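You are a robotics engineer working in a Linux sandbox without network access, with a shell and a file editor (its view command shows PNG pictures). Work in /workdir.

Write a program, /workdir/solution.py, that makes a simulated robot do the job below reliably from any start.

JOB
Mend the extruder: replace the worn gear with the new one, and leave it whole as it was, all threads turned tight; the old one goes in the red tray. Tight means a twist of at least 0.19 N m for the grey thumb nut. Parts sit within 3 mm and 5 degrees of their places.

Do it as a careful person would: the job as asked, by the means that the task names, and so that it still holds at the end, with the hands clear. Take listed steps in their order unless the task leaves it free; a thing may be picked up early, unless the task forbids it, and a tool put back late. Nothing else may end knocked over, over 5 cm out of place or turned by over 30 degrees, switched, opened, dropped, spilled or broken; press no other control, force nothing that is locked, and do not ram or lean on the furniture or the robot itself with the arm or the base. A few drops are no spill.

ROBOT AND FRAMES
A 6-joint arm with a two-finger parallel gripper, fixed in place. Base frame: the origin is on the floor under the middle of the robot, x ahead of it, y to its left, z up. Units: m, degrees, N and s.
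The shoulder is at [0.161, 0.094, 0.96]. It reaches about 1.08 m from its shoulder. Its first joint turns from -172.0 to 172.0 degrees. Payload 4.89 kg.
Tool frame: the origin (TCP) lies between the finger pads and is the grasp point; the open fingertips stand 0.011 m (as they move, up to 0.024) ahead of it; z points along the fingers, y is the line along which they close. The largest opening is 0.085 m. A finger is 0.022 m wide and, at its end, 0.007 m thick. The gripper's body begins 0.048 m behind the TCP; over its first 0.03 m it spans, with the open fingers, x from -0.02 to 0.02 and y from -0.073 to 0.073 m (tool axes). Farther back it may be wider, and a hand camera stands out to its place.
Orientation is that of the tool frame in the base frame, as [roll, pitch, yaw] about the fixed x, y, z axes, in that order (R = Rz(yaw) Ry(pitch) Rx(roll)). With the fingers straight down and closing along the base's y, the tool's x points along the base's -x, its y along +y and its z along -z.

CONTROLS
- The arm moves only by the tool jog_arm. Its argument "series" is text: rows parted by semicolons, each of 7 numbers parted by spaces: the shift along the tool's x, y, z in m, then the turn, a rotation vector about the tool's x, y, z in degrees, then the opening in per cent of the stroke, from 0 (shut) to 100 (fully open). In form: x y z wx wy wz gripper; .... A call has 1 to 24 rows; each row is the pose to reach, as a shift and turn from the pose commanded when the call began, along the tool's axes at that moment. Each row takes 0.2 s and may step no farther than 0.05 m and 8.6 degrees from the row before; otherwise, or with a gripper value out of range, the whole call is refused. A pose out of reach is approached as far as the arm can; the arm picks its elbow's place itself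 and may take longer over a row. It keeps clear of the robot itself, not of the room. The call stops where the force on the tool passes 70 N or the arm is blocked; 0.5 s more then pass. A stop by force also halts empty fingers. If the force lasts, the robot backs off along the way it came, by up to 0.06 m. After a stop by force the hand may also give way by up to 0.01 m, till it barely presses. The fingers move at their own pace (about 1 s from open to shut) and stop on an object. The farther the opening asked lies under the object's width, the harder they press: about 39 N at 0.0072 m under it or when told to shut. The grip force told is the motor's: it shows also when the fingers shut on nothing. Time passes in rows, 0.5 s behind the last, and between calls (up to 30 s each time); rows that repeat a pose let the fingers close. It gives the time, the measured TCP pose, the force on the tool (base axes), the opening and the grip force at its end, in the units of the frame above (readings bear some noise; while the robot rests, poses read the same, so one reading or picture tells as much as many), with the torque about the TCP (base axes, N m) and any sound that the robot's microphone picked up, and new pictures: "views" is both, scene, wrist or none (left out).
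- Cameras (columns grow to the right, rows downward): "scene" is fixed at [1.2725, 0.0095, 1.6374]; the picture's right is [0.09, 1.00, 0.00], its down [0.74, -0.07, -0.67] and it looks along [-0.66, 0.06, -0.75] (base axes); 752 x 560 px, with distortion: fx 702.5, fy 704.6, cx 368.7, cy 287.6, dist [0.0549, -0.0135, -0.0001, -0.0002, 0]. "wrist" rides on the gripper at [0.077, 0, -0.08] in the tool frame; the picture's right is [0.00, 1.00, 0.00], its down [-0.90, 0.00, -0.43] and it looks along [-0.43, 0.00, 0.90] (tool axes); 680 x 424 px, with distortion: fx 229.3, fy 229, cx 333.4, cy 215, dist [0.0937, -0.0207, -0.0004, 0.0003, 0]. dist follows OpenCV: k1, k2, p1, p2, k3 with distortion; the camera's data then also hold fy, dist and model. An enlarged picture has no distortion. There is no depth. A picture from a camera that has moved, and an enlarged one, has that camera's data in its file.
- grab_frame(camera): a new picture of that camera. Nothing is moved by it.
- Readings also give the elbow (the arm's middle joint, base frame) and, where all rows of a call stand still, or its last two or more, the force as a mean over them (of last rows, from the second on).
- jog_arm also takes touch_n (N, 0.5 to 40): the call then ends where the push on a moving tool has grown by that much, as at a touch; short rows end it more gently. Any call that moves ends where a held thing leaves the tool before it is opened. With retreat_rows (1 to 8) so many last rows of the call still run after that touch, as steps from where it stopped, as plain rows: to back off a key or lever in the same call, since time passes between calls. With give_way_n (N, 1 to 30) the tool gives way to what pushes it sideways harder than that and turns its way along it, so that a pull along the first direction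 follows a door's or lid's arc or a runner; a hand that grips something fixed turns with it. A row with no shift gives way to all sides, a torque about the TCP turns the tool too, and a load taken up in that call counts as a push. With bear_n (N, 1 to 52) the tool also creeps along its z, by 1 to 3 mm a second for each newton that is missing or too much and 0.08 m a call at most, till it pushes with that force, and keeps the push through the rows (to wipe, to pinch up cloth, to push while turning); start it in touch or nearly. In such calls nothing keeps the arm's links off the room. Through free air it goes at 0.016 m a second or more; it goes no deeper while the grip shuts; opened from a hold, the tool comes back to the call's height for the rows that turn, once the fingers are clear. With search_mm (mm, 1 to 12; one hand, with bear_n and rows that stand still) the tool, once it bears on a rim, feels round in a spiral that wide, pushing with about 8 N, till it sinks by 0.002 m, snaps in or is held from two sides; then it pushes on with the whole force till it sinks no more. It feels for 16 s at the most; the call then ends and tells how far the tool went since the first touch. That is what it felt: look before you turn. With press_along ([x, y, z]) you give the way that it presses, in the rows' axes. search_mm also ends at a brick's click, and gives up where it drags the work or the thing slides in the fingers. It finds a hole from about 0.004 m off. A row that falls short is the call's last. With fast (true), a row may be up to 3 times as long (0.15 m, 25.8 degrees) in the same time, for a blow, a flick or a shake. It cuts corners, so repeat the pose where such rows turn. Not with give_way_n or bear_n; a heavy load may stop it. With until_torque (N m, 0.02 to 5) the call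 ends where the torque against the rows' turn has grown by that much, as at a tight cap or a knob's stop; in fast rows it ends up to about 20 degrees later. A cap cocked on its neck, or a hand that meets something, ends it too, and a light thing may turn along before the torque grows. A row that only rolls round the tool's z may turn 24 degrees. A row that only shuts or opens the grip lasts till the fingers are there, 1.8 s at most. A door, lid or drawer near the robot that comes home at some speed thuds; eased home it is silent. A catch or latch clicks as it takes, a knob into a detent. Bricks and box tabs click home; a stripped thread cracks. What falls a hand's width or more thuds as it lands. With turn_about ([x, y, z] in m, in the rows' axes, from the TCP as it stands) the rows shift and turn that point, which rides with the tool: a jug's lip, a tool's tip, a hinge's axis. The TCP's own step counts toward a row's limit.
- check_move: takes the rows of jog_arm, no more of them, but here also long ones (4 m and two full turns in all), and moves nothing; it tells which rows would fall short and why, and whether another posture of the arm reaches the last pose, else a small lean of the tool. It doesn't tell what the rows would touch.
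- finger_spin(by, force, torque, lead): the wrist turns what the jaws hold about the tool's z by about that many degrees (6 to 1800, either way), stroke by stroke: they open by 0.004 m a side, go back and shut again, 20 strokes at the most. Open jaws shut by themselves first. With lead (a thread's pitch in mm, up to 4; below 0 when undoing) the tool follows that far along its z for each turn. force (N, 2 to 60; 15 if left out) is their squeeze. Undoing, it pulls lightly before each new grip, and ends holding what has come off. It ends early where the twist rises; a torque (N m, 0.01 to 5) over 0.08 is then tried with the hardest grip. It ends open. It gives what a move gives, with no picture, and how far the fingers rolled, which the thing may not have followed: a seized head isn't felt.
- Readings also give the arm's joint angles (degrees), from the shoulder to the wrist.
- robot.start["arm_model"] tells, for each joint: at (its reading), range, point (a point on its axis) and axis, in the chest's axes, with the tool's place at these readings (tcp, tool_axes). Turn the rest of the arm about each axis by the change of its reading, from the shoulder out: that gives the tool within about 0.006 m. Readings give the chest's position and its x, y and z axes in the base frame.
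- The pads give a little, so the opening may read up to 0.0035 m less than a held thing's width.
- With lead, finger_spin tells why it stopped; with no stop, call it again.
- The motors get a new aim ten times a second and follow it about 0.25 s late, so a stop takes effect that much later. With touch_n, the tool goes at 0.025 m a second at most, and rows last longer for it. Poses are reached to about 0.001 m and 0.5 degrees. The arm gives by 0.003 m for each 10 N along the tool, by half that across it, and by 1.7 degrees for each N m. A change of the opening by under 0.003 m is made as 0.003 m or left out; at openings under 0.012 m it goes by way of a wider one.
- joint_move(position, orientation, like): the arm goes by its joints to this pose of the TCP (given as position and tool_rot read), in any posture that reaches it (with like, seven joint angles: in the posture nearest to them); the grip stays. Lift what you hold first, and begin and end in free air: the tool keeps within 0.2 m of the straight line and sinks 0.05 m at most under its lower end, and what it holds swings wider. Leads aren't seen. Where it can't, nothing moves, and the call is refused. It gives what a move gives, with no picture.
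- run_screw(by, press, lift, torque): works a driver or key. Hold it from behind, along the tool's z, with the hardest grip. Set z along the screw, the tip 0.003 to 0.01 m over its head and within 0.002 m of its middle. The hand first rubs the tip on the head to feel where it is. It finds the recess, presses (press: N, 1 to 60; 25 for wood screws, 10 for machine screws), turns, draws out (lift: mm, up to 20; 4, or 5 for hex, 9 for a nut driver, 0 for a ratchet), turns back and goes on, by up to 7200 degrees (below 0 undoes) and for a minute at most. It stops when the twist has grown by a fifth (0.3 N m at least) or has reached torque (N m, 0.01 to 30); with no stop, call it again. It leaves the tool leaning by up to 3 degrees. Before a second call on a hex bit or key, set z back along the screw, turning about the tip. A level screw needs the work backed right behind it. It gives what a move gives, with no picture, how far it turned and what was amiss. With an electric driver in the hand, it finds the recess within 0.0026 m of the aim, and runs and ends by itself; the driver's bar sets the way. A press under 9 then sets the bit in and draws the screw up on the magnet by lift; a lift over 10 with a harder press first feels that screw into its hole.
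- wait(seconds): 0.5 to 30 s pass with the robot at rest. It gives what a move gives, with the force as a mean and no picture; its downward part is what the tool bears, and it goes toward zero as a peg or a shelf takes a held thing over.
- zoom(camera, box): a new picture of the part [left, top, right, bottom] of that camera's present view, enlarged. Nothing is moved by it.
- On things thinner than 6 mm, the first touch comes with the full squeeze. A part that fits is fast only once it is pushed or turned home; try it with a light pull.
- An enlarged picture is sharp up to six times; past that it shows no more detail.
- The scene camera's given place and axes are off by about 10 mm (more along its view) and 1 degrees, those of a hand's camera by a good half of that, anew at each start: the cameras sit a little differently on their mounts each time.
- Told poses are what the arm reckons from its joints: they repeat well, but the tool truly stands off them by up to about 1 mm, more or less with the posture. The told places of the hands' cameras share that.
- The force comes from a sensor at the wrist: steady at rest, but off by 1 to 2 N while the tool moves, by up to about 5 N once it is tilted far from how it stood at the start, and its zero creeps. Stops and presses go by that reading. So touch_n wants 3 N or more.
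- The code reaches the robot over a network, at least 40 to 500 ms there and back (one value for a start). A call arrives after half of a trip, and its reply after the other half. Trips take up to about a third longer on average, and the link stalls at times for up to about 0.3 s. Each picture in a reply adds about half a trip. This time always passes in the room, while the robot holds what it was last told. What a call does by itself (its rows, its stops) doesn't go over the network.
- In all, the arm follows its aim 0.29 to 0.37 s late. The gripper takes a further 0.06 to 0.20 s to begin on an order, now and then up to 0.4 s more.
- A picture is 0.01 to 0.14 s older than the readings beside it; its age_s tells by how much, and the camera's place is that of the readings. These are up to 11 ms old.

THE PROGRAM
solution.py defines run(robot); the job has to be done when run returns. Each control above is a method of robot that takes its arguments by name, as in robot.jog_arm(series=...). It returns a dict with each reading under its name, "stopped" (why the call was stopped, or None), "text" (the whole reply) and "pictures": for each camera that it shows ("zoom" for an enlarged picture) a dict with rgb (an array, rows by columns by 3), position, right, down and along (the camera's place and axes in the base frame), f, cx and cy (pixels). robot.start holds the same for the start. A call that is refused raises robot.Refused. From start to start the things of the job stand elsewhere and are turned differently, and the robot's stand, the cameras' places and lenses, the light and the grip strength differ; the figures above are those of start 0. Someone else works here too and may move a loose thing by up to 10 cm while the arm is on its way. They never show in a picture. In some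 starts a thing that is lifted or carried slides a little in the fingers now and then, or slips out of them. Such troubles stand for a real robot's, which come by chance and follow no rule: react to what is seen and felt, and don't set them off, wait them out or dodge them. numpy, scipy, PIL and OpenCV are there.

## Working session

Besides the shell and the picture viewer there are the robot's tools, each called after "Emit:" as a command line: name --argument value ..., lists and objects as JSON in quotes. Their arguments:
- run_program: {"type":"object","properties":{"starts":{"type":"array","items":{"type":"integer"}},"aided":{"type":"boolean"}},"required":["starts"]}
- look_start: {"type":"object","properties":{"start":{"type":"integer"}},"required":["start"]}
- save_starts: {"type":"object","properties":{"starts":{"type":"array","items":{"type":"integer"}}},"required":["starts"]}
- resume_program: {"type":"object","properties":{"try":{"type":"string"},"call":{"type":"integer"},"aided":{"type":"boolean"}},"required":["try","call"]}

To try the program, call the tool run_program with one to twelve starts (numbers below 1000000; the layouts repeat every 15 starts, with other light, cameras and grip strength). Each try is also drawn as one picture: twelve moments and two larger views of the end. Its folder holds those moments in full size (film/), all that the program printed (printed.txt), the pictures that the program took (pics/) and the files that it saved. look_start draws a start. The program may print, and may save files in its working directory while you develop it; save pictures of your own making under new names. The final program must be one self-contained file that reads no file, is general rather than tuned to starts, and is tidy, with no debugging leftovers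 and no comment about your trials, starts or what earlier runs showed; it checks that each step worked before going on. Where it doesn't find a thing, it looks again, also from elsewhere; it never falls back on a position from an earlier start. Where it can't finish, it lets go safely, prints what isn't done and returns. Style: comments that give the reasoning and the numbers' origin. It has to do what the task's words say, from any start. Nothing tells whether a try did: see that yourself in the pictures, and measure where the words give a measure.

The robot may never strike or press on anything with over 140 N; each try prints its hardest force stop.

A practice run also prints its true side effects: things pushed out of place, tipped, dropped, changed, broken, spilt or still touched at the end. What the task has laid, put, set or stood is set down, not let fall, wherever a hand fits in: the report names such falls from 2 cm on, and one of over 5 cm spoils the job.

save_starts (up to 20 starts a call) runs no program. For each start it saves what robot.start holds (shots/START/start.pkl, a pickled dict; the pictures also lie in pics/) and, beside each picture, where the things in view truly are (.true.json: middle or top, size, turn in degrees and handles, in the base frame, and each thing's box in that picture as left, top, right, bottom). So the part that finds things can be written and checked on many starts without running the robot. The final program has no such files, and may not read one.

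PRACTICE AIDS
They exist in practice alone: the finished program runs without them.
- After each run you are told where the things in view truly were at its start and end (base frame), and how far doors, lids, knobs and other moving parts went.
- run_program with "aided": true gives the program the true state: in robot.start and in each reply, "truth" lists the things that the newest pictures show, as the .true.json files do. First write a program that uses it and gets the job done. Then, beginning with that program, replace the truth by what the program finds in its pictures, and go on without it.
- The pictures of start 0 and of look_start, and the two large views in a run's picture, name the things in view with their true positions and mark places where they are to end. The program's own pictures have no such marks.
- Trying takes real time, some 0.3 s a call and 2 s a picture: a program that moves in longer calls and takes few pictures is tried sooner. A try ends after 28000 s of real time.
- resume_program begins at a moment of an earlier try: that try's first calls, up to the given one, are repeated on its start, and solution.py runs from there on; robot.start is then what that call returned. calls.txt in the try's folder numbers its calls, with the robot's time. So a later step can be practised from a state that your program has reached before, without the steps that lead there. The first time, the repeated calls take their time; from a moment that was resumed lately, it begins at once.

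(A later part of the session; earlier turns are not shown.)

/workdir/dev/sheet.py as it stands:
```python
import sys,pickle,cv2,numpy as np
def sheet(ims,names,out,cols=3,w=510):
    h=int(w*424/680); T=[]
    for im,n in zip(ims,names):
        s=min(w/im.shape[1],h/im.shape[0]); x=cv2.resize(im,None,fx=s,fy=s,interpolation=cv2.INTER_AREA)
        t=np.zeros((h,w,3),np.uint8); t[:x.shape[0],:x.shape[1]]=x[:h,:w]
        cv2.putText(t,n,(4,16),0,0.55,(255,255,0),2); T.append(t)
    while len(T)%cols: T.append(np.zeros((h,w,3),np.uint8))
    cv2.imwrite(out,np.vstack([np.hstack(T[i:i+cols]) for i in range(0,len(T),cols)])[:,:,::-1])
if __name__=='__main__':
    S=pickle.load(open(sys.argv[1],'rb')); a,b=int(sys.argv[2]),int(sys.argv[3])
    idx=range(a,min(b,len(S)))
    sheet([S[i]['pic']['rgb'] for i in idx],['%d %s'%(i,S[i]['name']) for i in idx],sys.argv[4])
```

```bash
cd /workdir; sed -n 820,1250p dev/main.py
```

```text
    def note_grasp(self, pose):
        arm = self.arm
        self.grasp = np.r_[(pose[:3] - arm.point) @ arm.rotation, wrap(pose[3] - arm.measured_yaw())]

    def held_pose(self):
        arm = self.arm
        return np.r_[arm.point + arm.rotation @ self.grasp[:3], arm.measured_yaw() + self.grasp[3]]

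    def tcp_for(self, pose, yaw):
        """Where the TCP has to be for the held part to stand at a pose."""
        return pose[:3] - tool_axes(yaw, self.level) @ self.grasp[:3]

    def has_hold(self):
        return self.arm.width > self.held.width - 0.006   # the pads give by up to 0.0035

    def check_hold(self):
        if not self.has_hold():
            raise Mishap('it slipped out of the fingers')

    def binds(self, rise, force=8, step=0.003):
        """Lift the held part by feel and tell whether it is held back. One stop may be just a push easing."""
        height = self.arm.aim[2] + rise
        caught = all(self.arm.feel(height, force, step) for _ in range(2))
        self.check_hold()
        return caught

    def has_slid(self):
        """One picture can't tell a slide down from a slide along, so a part that moved has to be taken anew."""
        self.check_hold()
        expected = self.held_pose()
        seen = self.close_look(self.held, expected, 0.004)
        if seen is None or apart(seen, expected) > 0.001:
            return True
        self.note_grasp(seen)
        return False

    def sweep(self, part, ways, start):
        """Draw the shut fingertips 0.045 along the freest of these bearings, to move a part that can't be gripped.

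        They go down to start, given from the part's pose along the bearing. If they land on the
        part they drag it, else they push it. The hand leans ahead, away from what is in the way.
        """
        arm, lean = self.arm, 20
        self.look_at(part.pose)
        clutter = Clutter(self.camera.whole(), part.pose[:3], 0.2, part.covers)
        options = []
        for way in ways:
            turn = wrap(way + 180 - arm.heading(part.pose))
            yaw, shift = arm.heading(part.pose) + turn, 0.045 * spin(way)[:, 0]
            point = part.pose[:3] + spin(way) @ start - tool_axes(yaw, lean) @ [0.011, 0, fingertip(0)]
            merit = (3 * min(self.room(point, yaw, lean), 0.005) - (abs(turn) > 160)
                     + min(clutter.gap(world(part.pose, part.spine) + shift), 0.04))
            options.append((merit, yaw, point, shift))
        _, yaw, point, shift = max(options, key=lambda option: option[0])
        arm.opening = 0
        self.hover(point, yaw, lean=lean)
        until = {'bear_n': 3} if arm.feel(point[2], 3, step=0.005) else {'touch_n': 8}
        arm.line(arm.aim + shift, yaw, arm.lean, 0.004, **until)
        arm.anchor()
        part.pose = np.r_[part.pose[:3] + shift, part.pose[3]]

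    def close_on(self, part, yaw, lean=0.0, along=0.0):
        """From just over the part, feel down round it and shut the jaws."""
        arm = self.arm
        # A leaning finger's corner hangs lower than its middle.
        point = world(part.pose, [along, 0, part.hold + 0.011 * np.sin(np.radians(lean))])
        arm.settle(point + (part.top - part.tips + 0.004) * UP, yaw, lean)
        if arm.feel(point[2], 4, step=0.004) and arm.point[2] > point[2] + 0.002:
            self.blocked.append(np.r_[point, yaw])
            raise Mishap('the fingers met something')
        arm.grip(0)
        if abs(arm.width - part.width + 0.001) > 0.0025:
            raise Mishap('the jaws did not close on it')
        self.level = lean

    def take(self, part):
        """Have the part in the hand, clear of the extruder."""
        if self.held is part:
            return
        self.arm.opening = part.opening
        (self.take_off if part.seated else self.pick_up)(part)
        if part.pose[2] > self.bench + 0.005 and self.binds(self.bench + part.pin + 0.008 - self.held_pose()[2]):
            self.let_go()
            raise Mishap('it binds')
        part.seated = False
        self.rise()

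    def take_off(self, part):
        """Grip a part that sits on its pin."""
        self.hover(self.seat_of(part), self.work_yaw())
        self.sight_extruder()
        seat = self.seat_of(part)
        if part.pose is None or part.pose[2] < seat[2] + 0.004:
            part.pose = seat
        part.pose = np.r_[seat[:2], part.pose[2], seat[3]]   # one that fell back may have stuck higher up
        yaw = self.work_yaw() - 90 * part.shape.oblong
        self.hover(seat, yaw)
        if part.shape is NUT:   # the wrist has to turn about the thread's own axis
            self.arm.move(np.r_[seat[:2], self.bench + 0.14], yaw, 0)
            seen = self.close_look(part, part.pose, 0.006)
            if seen is None:
                raise Mishap('it is not on its stud')
            part.pose = seen
        self.close_on(part, yaw)
        self.held = part
        self.note_grasp(part.pose)
        self.grasp[1] = 0   # once free, it hangs midway between the jaws
        if part.shape is NUT:
            self.unscrew(part)

    def pick_up(self, part):
        """Grip a part that lies loose."""
        arm = self.arm
        part.pose, view = self.locate(part.name, part.shape, part.pose, self.twins(part))
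        clutter = Clutter(view, part.pose[:3] + part.top / 2 * UP, 0.08, part.covers)
        yaw, along = self.best_grip(part, part.pose, clutter)
        cramped = self.room(world(part.pose, [along, 0, part.hold]), yaw) < 0.002 and part.pose[2] < self.bench + 0.03
        if cramped or len(self.blocked) > 1:
            self.blocked = []
            self.sweep(part, range(0, 360, 30), [part.radius / 3, 0, part.top / 2])
            raise Mishap('it lay where the fingers do not fit')
        over = world(part.pose, [along, 0, part.hold + part.top - part.tips + 0.015])
        lean = arm.lean_for(over, yaw)
        self.hover(over, yaw, lean=lean)
        if not arm.line(over, yaw, lean, 0.02, touch_n=6):
            self.blocked.append(np.r_[over, yaw])
            raise Mishap('the hand met something')
        seen = self.close_look(part, part.pose, 0.008)
        if seen is None:
            raise Mishap('it is not where it was')
        part.pose = seen
        self.close_on(part, yaw + part.shape.oblong * wrap(seen[3] - yaw, 180), lean, along)
        seen = self.close_look(part, seen, 0.004)   # it still stands, so its height is known
        if seen is None:
            raise Mishap('it is not square between the jaws')
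        self.held = part
        self.note_grasp(seen)

    # ---- threads

    def regrip(self, nut, sense):
        """Open, swing the wrist back to the start of a stroke in the given sense, and shut again."""
        arm = self.arm
        arm.grip(nut.opening)
        arm.roll(arm.roll_room(-sense))
        arm.grip(0)
        self.check_hold()

    def on_thread(self):
        """A light, slow pull tells whether the held nut is on its thread."""
        return self.binds(0.007, force=3, step=0.001)

    def unscrew(self, nut):
        arm = self.arm
        turns = (nut.pose[2] - self.seat_of(nut)[2]) / PITCH   # how far it is undone
        if turns > 4:   # a nut that fell onto its stud sits jammed till it is turned in a little
            self.regrip(nut, -1)
            turns += arm.roll(arm.roll_room(-1), PITCH) / 360
        for _ in range(14):   # twice the strokes that six turns take
            turns += arm.roll(arm.roll_room(1), PITCH) / 360
            if turns > 5 and not self.on_thread():
                return
            self.regrip(nut, 1)
        raise Mishap('it does not come off its thread')

    def screw_on(self, nut):
        """Start the nut that stands on its stud, run it down and tighten it."""
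        arm = self.arm
        arm.roll(arm.roll_room(-1), bear_n=4)
        if not self.on_thread():
            raise Mishap('the thread did not catch')
        nut.seated = True
        for _ in range(5):   # these leave about a turn; a fast stroke would overshoot the seat
            self.regrip(nut, -1)
            arm.roll(arm.roll_room(-1), PITCH, until_torque=0.15)
        self.tighten(nut)

    def tighten(self, nut):
        """Turn slowly till the nut meets the bridge, then step by step till it is tight."""
        arm = self.arm
        arm.grip(nut.opening)
        zero = arm.twist
        self.regrip(nut, -1)
        met, tight_readings = False, 0
        for _ in range(50):
            if arm.roll_room(-1) > -10:
                self.regrip(nut, -1)
            if not met:
                arm.roll(arm.roll_room(-1), PITCH, step=6, until_torque=0.1)
                met = bool(arm.stopped)
                continue
            # The twist grows by 0.011 N m a degree. It dips while the jaws slip from one of the
            # nut's lobes to the next, and it may jump as they catch, so one reading isn't trusted.
            arm.roll(-np.clip((TIGHT - abs(arm.twist - zero)) / 0.011, 3, 6), PITCH, step=3)
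            self.check_hold()
            tight_readings += arm.twist - zero > TIGHT
            if tight_readings == 2:
                return
        raise GiveUp(f'the {nut.name} does not get tight')

    # ---- putting down

    def let_go(self):
        part = self.held
        part.pose, self.held = self.held_pose(), None
        self.arm.grip(part.opening)
        self.rise()

    def set_down(self, pose):
        """Lower the held part, with the tool at the pose's yaw, till the surface takes it, and let go."""
        part, arm, yaw = self.held, self.arm, pose[3]
        point = self.tcp_for(pose, yaw)
        lean = max(self.level, arm.lean_for(point + 0.03 * UP, yaw))
        self.hover(point, yaw, lean=lean)
        arm.move(point + 0.03 * UP, yaw, lean)
        met = arm.feel(point[2] + 0.008, 3, step=0.005) or arm.feel(point[2] - 0.025, 3)
        self.check_hold()
        if not met:
            raise Mishap('nothing was there to take it')
        early = arm.point[2] - point[2]
        if early > 0.005:   # if it only hangs lower than thought, the next try touches at the same height
            self.grasp[2] += min(early, 0.012)
            raise Mishap('it met something too early')
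        self.let_go()
        part.pose[2] = pose[2]

    def park(self, part):
        """Take a part off and lay it on the bench."""
        spot = self.free_spot(part)
        self.take(part)
        self.set_down(spot)

    def discard(self, part):
        """Take the worn gear off and lay it in the tray, whose floor is 0.004 thick."""
        self.tray, _ = self.locate('red tray', TRAY, self.tray)
        floor = self.tray + [0, 0, 0.004, 0]
        self.take(part)
        self.set_down(np.r_[floor[:3], self.best_grip(part, floor)[0]])
        self.tray, view = self.locate('red tray', TRAY, self.tray)
        pose, score = view.search(part.shape, part.pose, 0.03)
        if score < 0.4 or apart(pose, self.tray) > 0.025:
            raise Mishap('it does not lie in the tray')

    def fit(self, part):
        """Take a part from the bench and put it over its pin, down on its seat."""
        self.take(part)
        yaw = wrap(self.extruder[3] - self.grasp[3]) if part.shape.oblong else self.work_yaw()
        self.hover(self.tcp_for(self.seat_of(part), yaw), yaw, lean=self.level)
        if self.has_slid():
            self.set_down(self.free_spot(part))
            raise Mishap('it has slid in the fingers')
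        self.sight_extruder()
        seat = self.seat_of(part)
        if part.shape.oblong:
            yaw += wrap(seat[3] - self.grasp[3] - yaw)
        if not self.thread_on(part, self.tcp_for(seat, yaw), yaw):
            self.set_down(self.free_spot(part))   # standing on the bench levels it again
            raise Mishap('it does not go over its pin')
        if part.shape is NUT:   # its twist is proof enough
            self.screw_on(part)
            self.let_go()
            return
        part.seated = True
        self.let_go()
        if self.camera.zoom(seat, part.top, part.shape.span + 0.01).search(part.shape, seat, 0.004)[1] < 0.4:
            raise Mishap('it did not stay on its seat')

    def thread_on(self, part, home, yaw):
        """Lower the held part over its pin till the TCP is at home. Tells whether it got there."""
        arm = self.arm
        over = (part.pin - part.seat + 0.004) * UP
        # A nut sinks to 0.0065 over its seat, where the thread begins; on the stud's tip it is 0.008.
        slack = 0.0072 if part.shape is NUT else 0.0025
        self.hover(home, yaw, lean=self.level)
        # Twice at the measured place, then round it, as far out as a bore finds its pin.
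        for shift in [np.zeros(3)] * 2 + [spin(a) @ [0.0009, 0, 0] for a in (0, 180, 60, 240, 120, 300)]:
            arm.settle(home + shift + over, yaw, self.level)
            met = arm.feel(home[2] - 0.004, 5)
            self.check_hold()
            if part is self.new:
                self.mesh(home[2])
            if arm.point[2] - home[2] < slack:
                return met or arm.point[2] > home[2] - 0.0025
            if self.binds(home[2] + over[2] - arm.aim[2]):   # then it is on the pin after all
                return True
            if self.has_slid():
                break
        return False

    def mesh(self, home):
        """A gear that stands on the pinion's teeth, 0.011 high, is turned by quarter teeth till it drops."""
        arm = self.arm
        for _ in range(9):
            if not 0.0025 < arm.point[2] - home < 0.014:
                return
            yaw = arm.yaw + 3
            arm.move(np.r_[self.tcp_for(self.held_pose(), yaw)[:2], home + 0.0135], yaw, self.level)
            arm.feel(home - 0.004, 5)
            self.check_hold()

    # ---- the whole job

    def clear_hand(self):
        """After a mishap: keep a free part that is still held, else open, and rise."""
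        arm, part = self.arm, self.held
        arm.grip(arm.opening)   # gives empty jaws the time to shut
        if part is None or part.seated or not self.has_hold():
            self.held = None
            arm.grip(min(max(arm.width + 0.006, 0.036), 0.085))
        self.rise()

    def carry_out(self, step, part):
        """Do one step; after a mishap, see where the part is and try again."""
        self.blocked = []
        for attempt in range(10):
            try:
                if attempt > 0:
                    self.clear_hand()
                    if self.held is None and part.pose is not None:
                        self.hunt(part)
                step(part)
                return
            except Mishap as mishap:
                print(f'{part.name}: {mishap}')
        raise GiveUp(f'the {part.name} keeps going wrong')

    def mend(self):
        self.survey()
        while self.steps:
            self.carry_out(*self.steps[0])
            self.steps.pop(0)

    def stand_clear(self):
        """Lay down whatever is still held, and draw the hand up and back."""
        arm = self.arm
        self.clear_hand()
        if self.held is not None:
            try:
                self.set_down(self.free_spot(self.held))
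            except (Mishap, GiveUp):   # then on whatever lies below
                arm.feel(self.bench, 3, step=0.005)
                self.let_go()
        self.look_at(arm.aim - 0.12 * spin(arm.heading(arm.aim))[:, 0], height=0.28)


def run(robot):
    job = Job(robot)
    for stage in (job.mend, job.stand_clear):
        try:
            stage()
        except (GiveUp, Mishap, robot.Refused) as trouble:
            print(f'Stopped: {trouble}.')
    if job.steps:
        print('Not done: ' + ', '.join(f'{step.__name__} the {part.name}' for step, part in job.steps) + '.')
    else:
        print('The new gear is in, both nuts are tight and the worn gear lies in the tray.')
```

```bash
cd /workdir; cat dev/wrap.py; cat dev/build.sh; ls runs/018_start157; grep -n '\*\*\|!!' runs/018_start157/trace.txt | head -60
```

```text
# ======== development wrapper (not part of the program) ========
import functools, pickle, traceback
_run = run
np.set_printoptions(precision=4, suppress=True, linewidth=200)
_OPT = dict()
_LOG = []
_TR = []
_print = print
def print(*a, **k):
    _TR.append('** ' + ' '.join(str(x) for x in a)); _print('#%d' % _STATE['n'], *a, **k)
_STATE = dict(n=0, depth=0, clock=0.0, job=None)
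def _s(v):
    if isinstance(v, np.ndarray): return '[' + ' '.join('%.4f' % x for x in v.ravel()[:8]) + ']'
    if isinstance(v, float): return '%.4f' % v
    if isinstance(v, Part): return v.name
    if isinstance(v, Shape): return [k for k, s in globals().items() if s is v][0]
    if isinstance(v, (tuple, list)): return '(' + ','.join(_s(x) for x in v[:6]) + ')' if len(v) < 7 else '(..%d)' % len(v)
    if callable(v): return getattr(v, '__name__', 'fn')
    if isinstance(v, (View, Clutter)): return 'view'
    return str(v)[:60]
def _trace(cls, name, enter=True):
    f = getattr(cls, name)
    @functools.wraps(f)
    def g(self, *a, **k):
        pad = ' ' * _STATE['depth']
        if enter: _TR.append('%s> %s %s  [#%d t=%.0f]' % (pad, name, ' '.join(_s(x) for x in a), _STATE['n'], _STATE['clock']))
        _STATE['depth'] += 1
        try: r = f(self, *a, **k)
        finally: _STATE['depth'] -= 1
        extra = ''
        if cls is View:
            extra = ' q=%s' % (getattr(self, 'quality', ''),) if name == 'trace' else ''
            _LOG.append(dict(call=getattr(self, 'call', 0), fn=name, shape=_s(a[0]), args=a[1:], eye=self.eye, axes=self.axes, out=r))
            extra += ' pic#%s' % getattr(self, 'call', 0)
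        if name == 'hunt': extra = ' pose=%s seated=%s' % (_s(a[0].pose), a[0].seated)
        if name == 'adjust': extra = ' err=%s ext=%s' % (_s(self.camera.error * [1e3, 1e3, 1e3, 57.3, 57.3, 57.3]), _s(self.extruder))
        if name == 'settle': extra = ' miss=%s' % _s((self.point - a[0]) * 1000)
        if name in ('feel', 'roll'): extra = ' p=%s tw=%.2f w=%.4f j6=%.0f %s' % (_s(self.point), self.twist, self.width, self.joints[6], (self.stopped or '')[:50])
        if r is not None or extra: _TR.append('%s< %s %s -> %s%s' % (pad, name, '' if enter else ' '.join(_s(x) for x in a), _s(r), extra))
        return r
    setattr(cls, name, g)
for _n in [n for n in vars(Job) if not n.startswith('_') and n not in ('rise', 'hover', 'work_yaw', 'seat_of', 'room', 'within_reach', 'sightings', 'check_hold', 'held_pose', 'tcp_for', 'best_grip', 'adjust', 'regrip', 'look_at', 'twins', 'note_grasp', 'has_hold', 'mend') and callable(getattr(Job, n))]:
    _trace(Job, _n)
_trace(Job, 'adjust', False)
for _n in ('search', 'trace'): _trace(View, _n, False)
_trace(Job, 'best_grip', False)
for _n in ('settle', 'feel', 'roll'): _trace(Arm, _n, False)
_vinit = View.__init__
def _vi(self, picture, *a, **k):
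    _vinit(self, picture, *a, **k); self.call = picture.get('_call', 0)
View.__init__ = _vi
class _Proxy:
    def __init__(s, robot): s._r = robot; s.start = robot.start; s.Refused = robot.Refused; s.calls = []
    def __getattr__(s, name):
        f = getattr(s._r, name)
        def g(**k):
            r = f(**k); _STATE['n'] += 1; _STATE['clock'] = r.get('clock', _STATE['clock'])
            for p in r.get('pictures', {}).values(): p['_call'] = _STATE['n']
            s.calls.append(dict(n=_STATE['n'], name=name, args=k, reply={a: b for a, b in r.items() if a != 'pictures'}))
            odd = [l for l in r['text'].split('\n') if not l.startswith(('clock', 'position', 'tool_rot', 'wrist_force', 'torque', 'gripper_width', 'grasp_force', 'joint', 'elbow', 'chest', 'mean force')) and 'changed by as much' not in l and not l.startswith('stops so far')]
            if odd and name not in ('zoom', 'grab_frame'): _TR.append('   !! #%d %s' % (_STATE['n'], ' | '.join(odd)[:300]))
            return r
        return g
def _breakaway(job):
    # development check: undo each nut slowly and note the twist
    arm = job.arm
    for nut in job.nuts:
        arm.opening = nut.opening; job.hover(job.seat_of(nut), job.work_yaw()); job.sight_extruder(); nut.pose = job.seat_of(nut)
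        job.hover(nut.pose, job.work_yaw()); job.close_on(nut, job.work_yaw()); arm.grip(nut.opening)
        for i in range(6):
            z = arm.twist; arm.grip(0)
            if arm.width < 0.0257 - 0.0000 or i == 5: break
            arm.grip(nut.opening); arm.roll(7)
        tw = []
        for i in range(14): arm.roll(3, PITCH, step=3); tw.append(z - arm.twist)
        print('breakaway', nut.name, ' '.join('%.2f' % t for t in tw)); arm.grip(nut.opening); job.rise()
_mend = Job.mend
def _mend2(self):
    _mend(self)
    if _OPT.get('breakaway'): _breakaway(self)
Job.mend = _mend2
def run(robot):
    p = _Proxy(robot)
    try: _run(p)
    except Exception: print(traceback.format_exc())
    finally:
        print('END t=%.0f calls=%d' % (_STATE['clock'], _STATE['n']))
        open('trace.txt', 'w').write('\n'.join(_TR) + '\n')
        pickle.dump(dict(calls=p.calls, vision=_LOG), open('log.pkl', 'wb'))
#!/bin/bash
cd /workdir; cat dev/main.py dev/wrap.py > solution.py; [ -n "$1" ] && echo "_OPT.update($1)" >> solution.py; [ -n "$2" ] && cat $2 >> solution.py; python3 -m py_compile solution.py && echo built; date
calls.txt
film
film.png
log.pkl
pics
printed.txt
solution.py
trace.txt
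37:** bridge: it lay where the fingers do not fit
77:** bridge: the fingers met something
113:   !! #48 heard: thud
114:** bridge: it lay where the fingers do not fit
116:   !! #49 heard: thud
227:   !! #138 stopped in row 3: the torque grew by the amount asked; the commanded pose is now the measured one
254:** Stopped: the first thumb nut is nowhere to be seen.
257:** Not done: fit the first thumb nut.
258:** END t=856 calls=174
```

```bash
cd /workdir; cat dev/calls.py; cat dev/x_resume.py | head -60; cat dev/mkresume.py; cat dev/x_drop.py
```

```text
import pickle,sys
L=pickle.load(open('runs/%s/log.pkl'%sys.argv[1],'rb'))
a,b=int(sys.argv[2]),int(sys.argv[3])
for c in L['calls'][a-1:b]:
    r=c['reply']; args=dict(c['args'])
    if 'series' in args:
        rows=args['series'].split(';'); args['series']='%d rows, last %s'%(len(rows),' '.join('%.4g'%float(v) for v in rows[-1].split()))
    print(c['n'],c['name'],args)
    if 'position' in r: print('    t',r.get('clock'),r.get('position'),'F',r.get('wrist_force'),'T',r.get('torque'),'w',r.get('gripper_width'),'g',r.get('grasp_force'),(r['stopped'] or '')[:70], [l for l in r['text'].split('\n') if l.startswith('heard')])

def _survey(self):
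    self.camera.error = np.array([0.0002685, -0.0008424, -0.0087384, 0.0005130890052356021, -0.0032478184991273995, 0.005947643979057592]); self.extruder = np.array([0.8696, 0.0497, 0.8001, -89.8453]); self.bench = self.extruder[2]
    poses = {'NEW_GEAR': [0.9474, -0.2475, 0.8001, 0.0], 'TRAY': [0.8184, -0.1348, 0.8001, 80.0], 'first thumb nut': [0.7698, 0.0159, 0.8001, 1.2783], 'second thumb nut': [0.7578, -0.0441, 0.8001, -3.6212], 'bridge': [0.7519, 0.1298, 0.8001, 90.2526], 'ball bearing': [0.7908, -0.038, 0.8001, -0.0], 'worn gear': [0.8183, -0.1399, 0.8041, 4.5428], 'new gear': [0.9502, -0.2541, 0.8001, 0.0]}
    self.tray, self.new.pose = np.array(poses['TRAY']), np.array(poses['NEW_GEAR'])
    for step, part in self.steps[:7]: part.seated = step.__name__ == 'fit'
    for _, part in self.steps:
        if part.name in poses: part.pose = np.array(poses[part.name])
    self.steps = self.steps[7:10]; part = self.steps[0][1]; part.seated = False
    if part.pose is None: part.pose = self.seat_of(part)
    self.arm.opening = 0; self.clear_hand(); self.hunt(part)
Job.survey = _survey
_run1 = run
def run(robot):
    robot.start['pictures'] = robot.grab_frame(camera='wrist')['pictures']
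    _run1(robot)
"""python3 dev/mkresume.py RUN CALL -> dev/x_resume.py restores the job's state at that call"""
import sys,re
import numpy as np
run,call=sys.argv[1],int(sys.argv[2]); nsteps=int(sys.argv[3]) if len(sys.argv)>3 else 1
T=open(f'runs/{run}/trace.txt').read().split('\n')
vec=lambda s:[float(v) for v in s.split()]
n=0;step=-1;poses={};name=None
for l in T:
    m=re.search(r'\[#(\d+) ',l)
    if m and int(m.group(1))>call: break
    if m and int(m.group(1))==call and 'clear_hand' in l: break
    m=re.search(r'err=\[(.*?)\]',l)
    if m: err=np.array(vec(m.group(1)))/[1e3,1e3,1e3,57.3,57.3,57.3]
    m=re.search(r'trace DECK \[(.*?)\] .* -> \[(.*?)\]',l)
    if m: ext=vec(m.group(2))
    m=re.search(r'> carry_out (\w+) (.*?)  ',l)
    if m: step+=1; name=m.group(2)
    m=re.search(r'> set_down \[(.*?)\]',l) or re.search(r'> close_look [a-z ]* \[(.*?)\]',l)
    if m and name and (vec(m.group(1))[2]<0.82 or name not in poses): poses[name]=vec(m.group(1))
    m=re.search(r'search (NEW_GEAR|TRAY) .* 0.5000 -> \(\[(.*?)\]',l)
    if m: poses[m.group(1)]=vec(m.group(2))
open('dev/x_resume.py','w').write(f'''
def _survey(self):
    self.camera.error = np.array({err.tolist()}); self.extruder = np.array({ext}); self.bench = self.extruder[2]
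    poses = {poses}
    self.tray, self.new.pose = np.array(poses['TRAY']), np.array(poses['NEW_GEAR'])
    for step, part in self.steps[:{step}]: part.seated = step.__name__ == 'fit'
    for _, part in self.steps:
        if part.name in poses: part.pose = np.array(poses[part.name])
    self.steps = self.steps[{step}:{step+nsteps}]; part = self.steps[0][1]; part.seated = False
    if part.pose is None: part.pose = self.seat_of(part)
    self.arm.opening = 0; self.clear_hand(); self.hunt(part)
Job.survey = _survey
_run1 = run
def run(robot):
    robot.start['pictures'] = robot.grab_frame(camera='wrist')['pictures']
    _run1(robot)
''')
print(step,name,ext,poses.get(name))
import random
_D = dict(left={}, rng=None)
def _truth(job, part, what):
    for cam in ('wrist', 'scene'):
        t = job.robot.grab_frame(camera=cam)['truth']
        key = part.name.split()[-1] if part.shape is not NEW_GEAR and part.shape is not WORN_GEAR else part.name
        f = [(x['centre'], x.get('tilt'), x['yaw']) for x in t if key in x['name']]
        if f: print(what, part.name, cam, f); return
    print(what, part.name, 'unseen')
_take = Job.take
def _take2(self, part):
    fresh = self.held is not part
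    _take(self, part)
    if _D['rng'] is None: _D['rng'] = random.Random(int(self.camera.error[0] * 1e9))
    rng = _D['rng']; step = self.steps[0][0].__name__; key = (step, part.name)
    if fresh and _D['left'].setdefault(key, 1) > 0 and rng.random() < _OPT.get('pdrop', 0.5):
        _D['left'][key] -= 1
        goal = self.seat_of(part) if step == 'fit' else self.tray if step == 'discard' else _D['spot']
        f = float(np.clip(rng.uniform(-0.2, 1.2), 0, 1))
        here = self.arm.aim.copy(); p = here[:2] + f * (goal[:2] - here[:2])
        self.hover(p, self.arm.yaw, lean=self.level)
        self.robot.jog_arm(series='0 0 0 0 0 0 %.1f' % ((part.width + 0.006) / 0.085 * 100))
        self.arm.grip(0)
        print('DROP', step, part.name, 'f=%.2f' % f, p.round(3))
        _truth(self, part, '  fell')
        self.check_hold()
Job.take = _take2
_fs = Job.free_spot
def _fs2(self, part):
    _D['spot'] = _fs(self, part); return _D['spot']
Job.free_spot = _fs2
```

```bash
cd /workdir; sed -n 1,125p runs/018_start157/trace.txt | cut -c1-220 | grep -v 'search BRIDGE'; python3 dev/calls.py 018_start157 44 50
```

```text
> clear_hand   [#0 t=0]
> hunt bridge  [#2 t=532]
 > triangulate bridge [0.8447 0.0711 0.9599]  [#2 t=532]
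 < triangulate  -> [0.8018 0.0475 0.8021 85.0000]
< hunt  -> None pose=[0.8018 0.0475 0.8001 85.0000] seated=False
> carry_out fit bridge  [#6 t=541]
 > fit bridge  [#6 t=541]
  > take bridge  [#6 t=541]
   > pick_up bridge  [#6 t=541]
    > locate bridge BRIDGE [0.8018 0.0475 0.8001 85.0000] ()  [#6 t=541]
     < trace BRIDGE [0.7996 0.0453 0.8001 85.0000] 0.0095 -> [0.8008 0.0453 0.8001 84.2937] q=(72, 12.0, -0.05) pic#8
    < locate  -> ([0.8008 0.0453 0.8001 84.2937],view)
    < best_grip bridge [0.8008 0.0453 0.8001 84.2937] view -> (84.2937,0.0240)
    > sweep bridge range(0, 360, 30) (0.0047,0,0.0040)  [#8 t=546]
     < feel 0.8306 3 -> True p=[0.7989 0.0451 0.8340] tw=-0.05 w=0.0000 j6=-8 stopped in row 2: the force on the tool changed by
** bridge: it lay where the fingers do not fit
 > clear_hand   [#14 t=560]
 > hunt bridge  [#18 t=566]
  > triangulate bridge [0.7574 0.0453 0.9601]  [#18 t=566]
  < triangulate  -> [0.7593 0.0375 0.8021 85.0000]
 < hunt  -> None pose=[0.7593 0.0375 0.8001 85.0000] seated=False
 > fit bridge  [#22 t=572]
  > take bridge  [#22 t=572]
   > pick_up bridge  [#22 t=572]
    > locate bridge BRIDGE [0.7593 0.0375 0.8001 85.0000] ()  [#22 t=572]
     < trace BRIDGE [0.7598 0.0353 0.8001 85.0000] 0.0095 -> [0.7597 0.0360 0.8001 84.5795] q=(71, 12.0, -0.05) pic#24
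    < locate  -> ([0.7597 0.0360 0.8001 84.5795],view)
    < best_grip bridge [0.7597 0.0360 0.8001 84.5795] view -> (84.5795,-0.0240)
    > close_look bridge [0.7597 0.0360 0.8001 84.5795] 0.0080  [#26 t=587]
     < trace BRIDGE [0.7597 0.0360 0.8001 84.5795] 0.0080 -> [0.7601 0.0370 0.8001 84.4900] q=(72, 12.0, -0.08) pic#27
    < close_look  -> [0.7601 0.0370 0.8001 84.4900]
    > close_on bridge 84.4900 0.0000 -0.0240  [#27 t=587]
     < settle [0.7578 0.0131 0.8360] 84.4900 0.0000 -> None miss=[0.3626 0.5335 0.0317]
     < feel 0.8250 4 -> True p=[0.7583 0.0136 0.8359] tw=0.00 w=0.0400 j6=-94 stopped in row 3: the force on the tool changed by
** bridge: the fingers met something
 > clear_hand   [#33 t=593]
 > hunt bridge  [#36 t=598]
  > triangulate bridge [0.7578 0.0131 0.9601]  [#36 t=598]
  < triangulate  -> [0.7571 0.0369 0.8021 85.0000]
 < hunt  -> None pose=[0.7571 0.0369 0.8001 85.0000] seated=False
 > fit bridge  [#40 t=606]
  > take bridge  [#40 t=606]
   > pick_up bridge  [#40 t=606]
    > locate bridge BRIDGE [0.7571 0.0369 0.8001 85.0000] ()  [#40 t=606]
     < trace BRIDGE [0.7603 0.0348 0.8001 85.0000] 0.0095 -> [0.7600 0.0362 0.8001 84.5566] q=(71, 12.0, -0.06) pic#42
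    < locate  -> ([0.7600 0.0362 0.8001 84.5566],view)
    < best_grip bridge [0.7600 0.0362 0.8001 84.5566] view -> (84.5566,0.0240)
    > sweep bridge range(0, 360, 30) (0.0047,0,0.0040)  [#42 t=612]
     < feel 0.8306 3 -> True p=[0.7581 0.0359 0.8338] tw=0.00 w=0.0000 j6=-9 stopped in row 2: the force on the tool changed by
   !! #48 heard: thud
** bridge: it lay where the fingers do not fit
 > clear_hand   [#48 t=626]
   !! #49 heard: thud
 > hunt bridge  [#52 t=632]
  > triangulate bridge [0.7163 0.0367 0.9601]  [#52 t=632]
44 grab_frame {'camera': 'wrist'}
45 jog_arm {'series': '3 rows, last 0.002616 0.000135 0.03 0.5158 -20 2.925 0'}
    t 615.3 [0.7582, 0.036, 0.9603] F [0.5, -0.1, -0.5] T [0.01, 0.03, 0.01] w 0.0 g 37.4  []
46 jog_arm {'series': '24 rows, last 0.04087 0 0.1123 0 0 0 0', 'touch_n': 3}
    t 621.0 [0.7577, 0.0359, 0.841] F [0.3, 0.1, -0.1] T [-0.05, 0.03, 0.0] w 0.0 g 37.3  []
47 jog_arm {'series': '2 rows, last 0.003406 0 0.009358 0 0 0 0', 'touch_n': 3}
    t 622.3 [0.7581, 0.0359, 0.8338] F [0.4, -0.1, 1.1] T [0.0, 0.01, 0.0] w 0.0 g 37.0 stopped in row 2: the force on the tool changed by as much as was aske []
48 jog_arm {'series': '12 rows, last 0.04229 0 -0.01539 0 0 0 0', 'bear_n': 3}
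    t 625.5 [0.7163, 0.0367, 0.8341] F [3.7, 0.7, 8.9] T [-0.07, 0.04, -0.04] w 0.0 g 36.5  ['heard: thud']
49 jog_arm {'series': '2 rows, last 0 0 0 0 0 0 0'}
    t 626.7 [0.7163, 0.0367, 0.8341] F [4.0, 0.8, 9.2] T [-0.07, 0.08, -0.05] w 0.0 g 37.0  ['heard: thud']
50 jog_arm {'series': '2 rows, last 0 0 0 0 0 0 42.35'}
    t 629.0 [0.7159, 0.0368, 0.8342] F [1.1, 0.6, -0.3] T [-0.05, 0.14, -0.03] w 0.036 g 0.0  []
```

View /workdir/runs/018_start157/film.png

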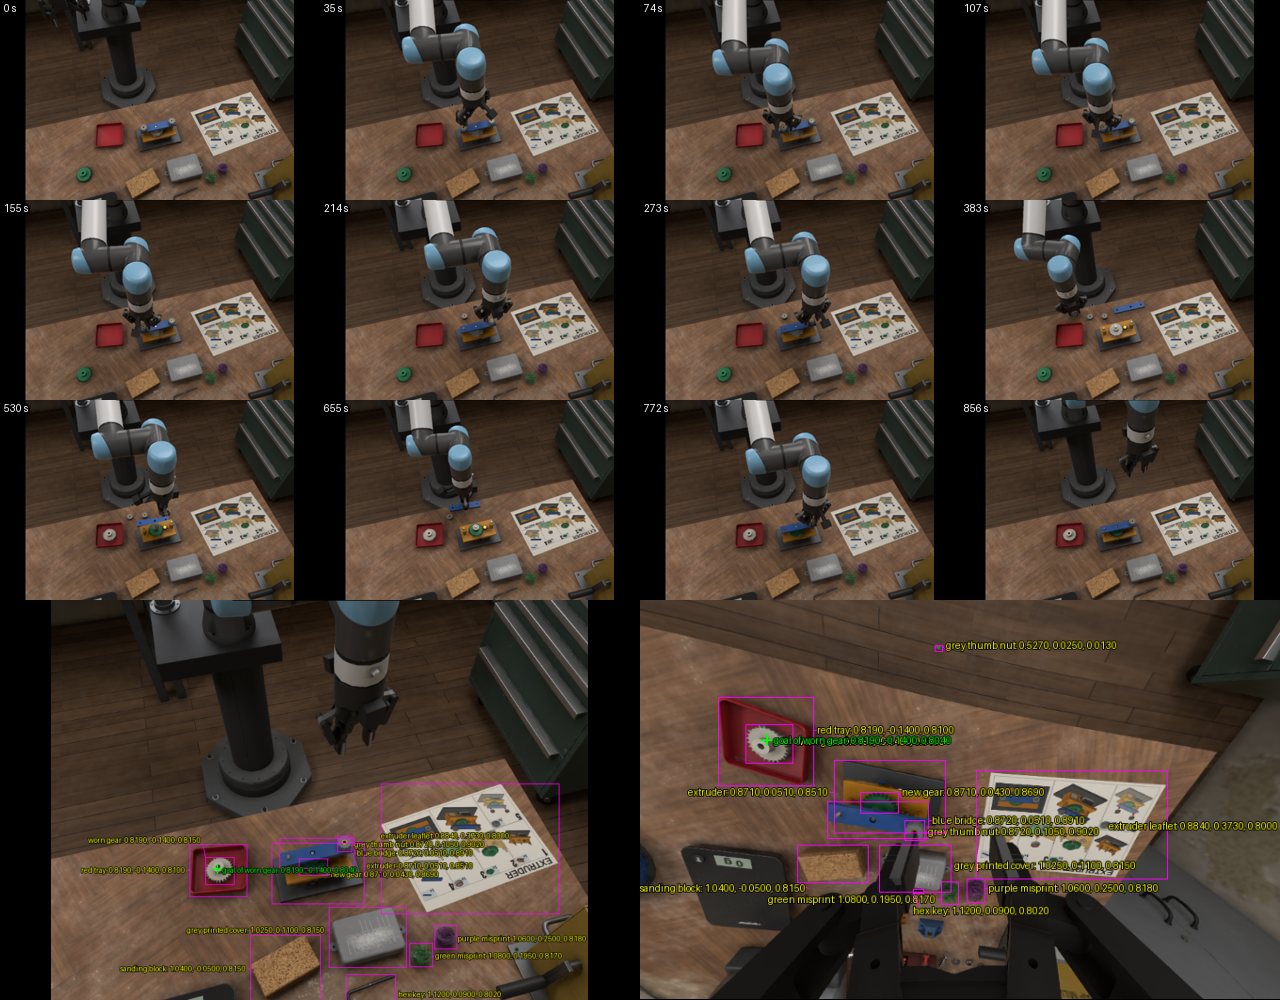

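```bash
cd /workdir; for s in 150 154; do echo == $s; grep -n '\*\*\|!!' runs/017_start$s/trace.txt | head -12 | cut -c1-220; ls runs/017_start$s/pics | sed -n 1,200p | tr '\n' ' ' | cut -c1-900; echo; done; cat dev/ov.py
```

```text
== 150
109:   !! #85 heard: thud
110:** DROP park first thumb nut f=1.00 [ 0.72  -0.008]
111:**   fell first thumb nut wrist [([0.82, 0.104, 0.902], 0, -90.0), ([0.687, -0.029, 0.813], 90, -27.0)]
112:** first thumb nut: it slipped out of the fingers
201:** Stopped: the first thumb nut is nowhere to be seen.
204:** Not done: park the first thumb nut, park the second thumb nut, park the bridge, park the ball bearing, discard the worn gear, fit the new gear, fit the ball bearing, fit the bridge, fit the second thumb nut, fit t
205:** END t=252 calls=134
000_scene.json 000_scene.png 000_wrist.json 000_wrist.png 002_zoom.json 002_zoom.png 005_zoom.json 005_zoom.png 008_zoom.json 008_zoom.png 013_zoom.json 013_zoom.png 017_zoom.json 017_zoom.png 019_zoom.json 019_zoom.png 023_zoom.json 023_zoom.png 028_zoom.json 028_zoom.png 032_zoom.json 032_zoom.png 035_zoom.json 035_zoom.png 044_zoom.json 044_zoom.png 046_wrist.json 046_wrist.png 048_wrist.json 048_wrist.png 051_zoom.json 051_zoom.png 054_zoom.json 054_zoom.png 111_wrist.json 111_wrist.png 117_zoom.json 117_zoom.png 119_zoom.json 119_zoom.png 122_zoom.json 122_zoom.png 124_zoom.json 124_zoom.png 126_zoom.json 126_zoom.png 129_zoom.json 129_zoom.png 131_wrist.json 131_wrist.png 133_zoom.json 133_zoom.png 135_zoom.json 135_zoom.png 138_zoom.json 138_zoom.png 139_scene.json 139_scene.png 141_zoom.json 141_zoom.png 143_zoom.json 143_zoom.png 145_zoom.json 145_zoom.png 148_zoom.json 148_zoom

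== 154
108:   !! #85 heard: thud
109:** DROP park first thumb nut f=0.76 [ 0.794 -0.057]
110:**   fell first thumb nut wrist [([0.87, 0.054, 0.902], 0, -90.0), ([0.804, -0.046, 0.813], 90, 167.0)]
111:** first thumb nut: it slipped out of the fingers
197:** Stopped: the first thumb nut is nowhere to be seen.
200:** Not done: park the first thumb nut, park the second thumb nut, park the bridge, park the ball bearing, discard the worn gear, fit the new gear, fit the ball bearing, fit the bridge, fit the second thumb nut, fit t
201:** END t=251 calls=130
000_scene.json 000_scene.png 000_wrist.json 000_wrist.png 002_zoom.json 002_zoom.png 005_zoom.json 005_zoom.png 008_zoom.json 008_zoom.png 013_zoom.json 013_zoom.png 017_zoom.json 017_zoom.png 019_zoom.json 019_zoom.png 023_zoom.json 023_zoom.png 028_zoom.json 028_zoom.png 032_zoom.json 032_zoom.png 035_zoom.json 035_zoom.png 044_zoom.json 044_zoom.png 046_wrist.json 046_wrist.png 048_wrist.json 048_wrist.png 051_zoom.json 051_zoom.png 054_zoom.json 054_zoom.png 111_wrist.json 111_wrist.png 117_zoom.json 117_zoom.png 119_zoom.json 119_zoom.png 122_zoom.json 122_zoom.png 124_zoom.json 124_zoom.png 126_zoom.json 126_zoom.png 129_zoom.json 129_zoom.png 131_wrist.json 131_wrist.png 133_zoom.json 133_zoom.png 135_zoom.json 135_zoom.png 138_zoom.json 138_zoom.png 139_scene.json 139_scene.png 141_zoom.json 141_zoom.png 143_zoom.json 143_zoom.png 145_zoom.json 145_zoom.png 147_zoom.json 147_zoom

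"""overlay of traces:  python3 dev/ov.py run pic# pic# ... """
import sys,pickle,json,glob
sys.path.insert(0,'dev')
from main import *
import main
from sheet import sheet
def load(run,n):
    calls=[c['n'] for c in pickle.load(open(f'runs/{run}/log.pkl','rb'))['calls'] if c['name'] in('zoom','grab_frame')]
    fs=sorted(glob.glob(f'runs/{run}/pics/*.png'),key=lambda x:int(x.split('/')[-1].split('_')[0]))[2:]
    f=fs[calls.index(n)]
    p=json.load(open(f[:-4]+'.json')); p['rgb']=cv2.imread(f)[:,:,::-1].copy(); return p
def view(run,n,log=None):
    log=log or pickle.load(open(f'runs/{run}/log.pkl','rb')); e=[e for e in log['vision'] if e['call']==n]
    return (View(load(run,n),e[0]['eye'],e[0]['axes']) if e else View(load(run,n))),e
if __name__=='__main__':
    ims=[];names=[];run=None
    for a in sys.argv[1:]:
        if 'start' in a: run=a; log=pickle.load(open(f'runs/{run}/log.pkl','rb')); continue
        a=str(min((c['n'] for c in log['calls'] if c['name'] in('zoom','grab_frame')),key=lambda n:abs(n-int(a))))
        v,es=view(run,int(a),log); im=v.picture['rgb'].copy()
        for e in es:
            if e['fn']!='trace': continue
            sh=getattr(main,e['shape']); pose=e['out'] if e['out'] is not None else e['args'][0]
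            pts,n=sh.outline(local(pose,v.eye))
            for u in project(v.picture,v.eye,v.axes,world(pose,pts)): cv2.circle(im,tuple(int(round(x)) for x in u),1,(255,0,255) if e['out'] is None else (0,255,255),-1)
        ims.append(im); names.append(run[-7:]+' #'+a)
    sheet(ims,names,'pics/a.png',cols=3 if len(ims)>4 else 2,w=510 if len(ims)>4 else 680)
```

```bash
cd /workdir; sed -n 112,200p runs/017_start150/trace.txt | grep -v 'search NUT.*0.0800\|0.0070' | cut -c1-200 | head -50; python3 dev/ov.py 017_start150 91 93 110 017_start154 91 93 106
```

```text
** first thumb nut: it slipped out of the fingers
 > clear_hand   [#87 t=171]
 > hunt first thumb nut  [#89 t=175]
  > triangulate first thumb nut [0.7199 -0.0079 0.9603]  [#89 t=175]
  > triangulate first thumb nut [0.8200 -0.0037 0.8953 0.0000]  [#94 t=187]
  > triangulate first thumb nut [0.8200 0.0506 0.8003 -90.0408]  [#98 t=196]
 < hunt  -> None pose=[0.8200 -0.0037 0.8003 0.0000] seated=False
 > park first thumb nut  [#102 t=205]
  > free_spot first thumb nut  [#102 t=205]
   < best_grip first thumb nut [0.7200 0.0166 0.8003 -90.0408] view -> (1.4454,0)
  < free_spot  -> [0.7200 0.0166 0.8003 1.4454]
  > take first thumb nut  [#104 t=208]
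   > pick_up first thumb nut  [#104 t=208]
    > locate first thumb nut NUT [0.8200 -0.0037 0.8003 0.0000] ([0.8201 0.1046 0.8953 -90.0408])  [#104 t=208]
     < search NUT [0.8200 -0.0037 0.8003 0.0000] 0.0500 ([0.8201 0.1046 0.8953 -90.0408]) -> ([0.7907 -0.0155 0.8003 0.0000],0.0271) pic#106
     < search NUT [0.8200 -0.0037 0.8003 0.0000] 0.0500 ([0.8201 0.1046 0.8953 -90.0408]) -> ([0.7850 -0.0042 0.8003 0.0000],0.0275) pic#108
     < search NUT [0.8200 -0.0037 0.8003 0.0000] 0.1200 ([0.8201 0.1046 0.8953 -90.0408]) -> ([0.7967 0.0481 0.8003 0.0000],0.0308) pic#110
     < search NUT [0.8200 -0.0037 0.8003 0.0000] 0.2500 ([0.8201 0.1046 0.8953 -90.0408]) -> ([0.8678 0.0055 0.8003 0.0000],0.3628) pic#111
     < search NUT [0.8678 0.0055 0.8003 0.0000] 0.0500 ([0.8201 0.1046 0.8953 -90.0408]) -> ([0.8588 0.0517 0.8003 0.0000],0.0006) pic#113
     < search NUT [0.8678 0.0055 0.8003 0.0000] 0.0500 ([0.8201 0.1046 0.8953 -90.0408]) -> ([0.8556 0.0530 0.8003 0.0000],0.0575) pic#115
     < search NUT [0.8200 -0.0037 0.8003 0.0000] 0.2500 ([0.8201 0.1046 0.8953 -90.0408],[0.8678 0.0055 0.8003 0.0000]) -> ([0.7435 0.2232 0.8003 0.0000],0.0953) pic#111
     < search NUT [0.8200 -0.1637 0.8003 0.0000] 0.1200 ([0.8201 0.1046 0.8953 -90.0408],[0.8678 0.0055 0.8003 0.0000]) -> ([0.7837 -0.0749 0.8003 0.0000],0.0000) pic#117
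     < search NUT [0.8200 0.1563 0.8003 0.0000] 0.1200 ([0.8201 0.1046 0.8953 -90.0408],[0.8678 0.0055 0.8003 0.0000]) -> ([0.7325 0.2183 0.8003 0.0000],0.1404) pic#119
     < search NUT [0.6600 -0.0037 0.8003 0.0000] 0.1200 ([0.8201 0.1046 0.8953 -90.0408],[0.8678 0.0055 0.8003 0.0000]) -> ([0.6883 -0.0291 0.8003 0.0000],0.0000) pic#121
     < search NUT [0.9800 -0.0037 0.8003 0.0000] 0.1200 ([0.8201 0.1046 0.8953 -90.0408],[0.8678 0.0055 0.8003 0.0000]) -> ([1.0331 -0.0807 0.8003 0.0000],0.0014) pic#123
     < search NUT [0.6600 -0.1637 0.8003 0.0000] 0.1200 ([0.8201 0.1046 0.8953 -90.0408],[0.8678 0.0055 0.8003 0.0000]) -> ([0.7582 -0.1257 0.8003 0.0000],0.0000) pic#125
     < search NUT [0.6600 0.1563 0.8003 0.0000] 0.1200 ([0.8201 0.1046 0.8953 -90.0408],[0.8678 0.0055 0.8003 0.0000]) -> ([0.7257 0.2175 0.8003 0.0000],0.1376) pic#127
     < search NUT [0.9800 -0.1637 0.8003 0.0000] 0.1200 ([0.8201 0.1046 0.8953 -90.0408],[0.8678 0.0055 0.8003 0.0000]) -> ([1.0050 -0.1671 0.8003 0.0000],0.0000) pic#129
     < search NUT [0.9800 0.1563 0.8003 0.0000] 0.1200 ([0.8201 0.1046 0.8953 -90.0408],[0.8678 0.0055 0.8003 0.0000]) -> ([1.0278 0.0935 0.8003 0.0000],0.0014) pic#131
```

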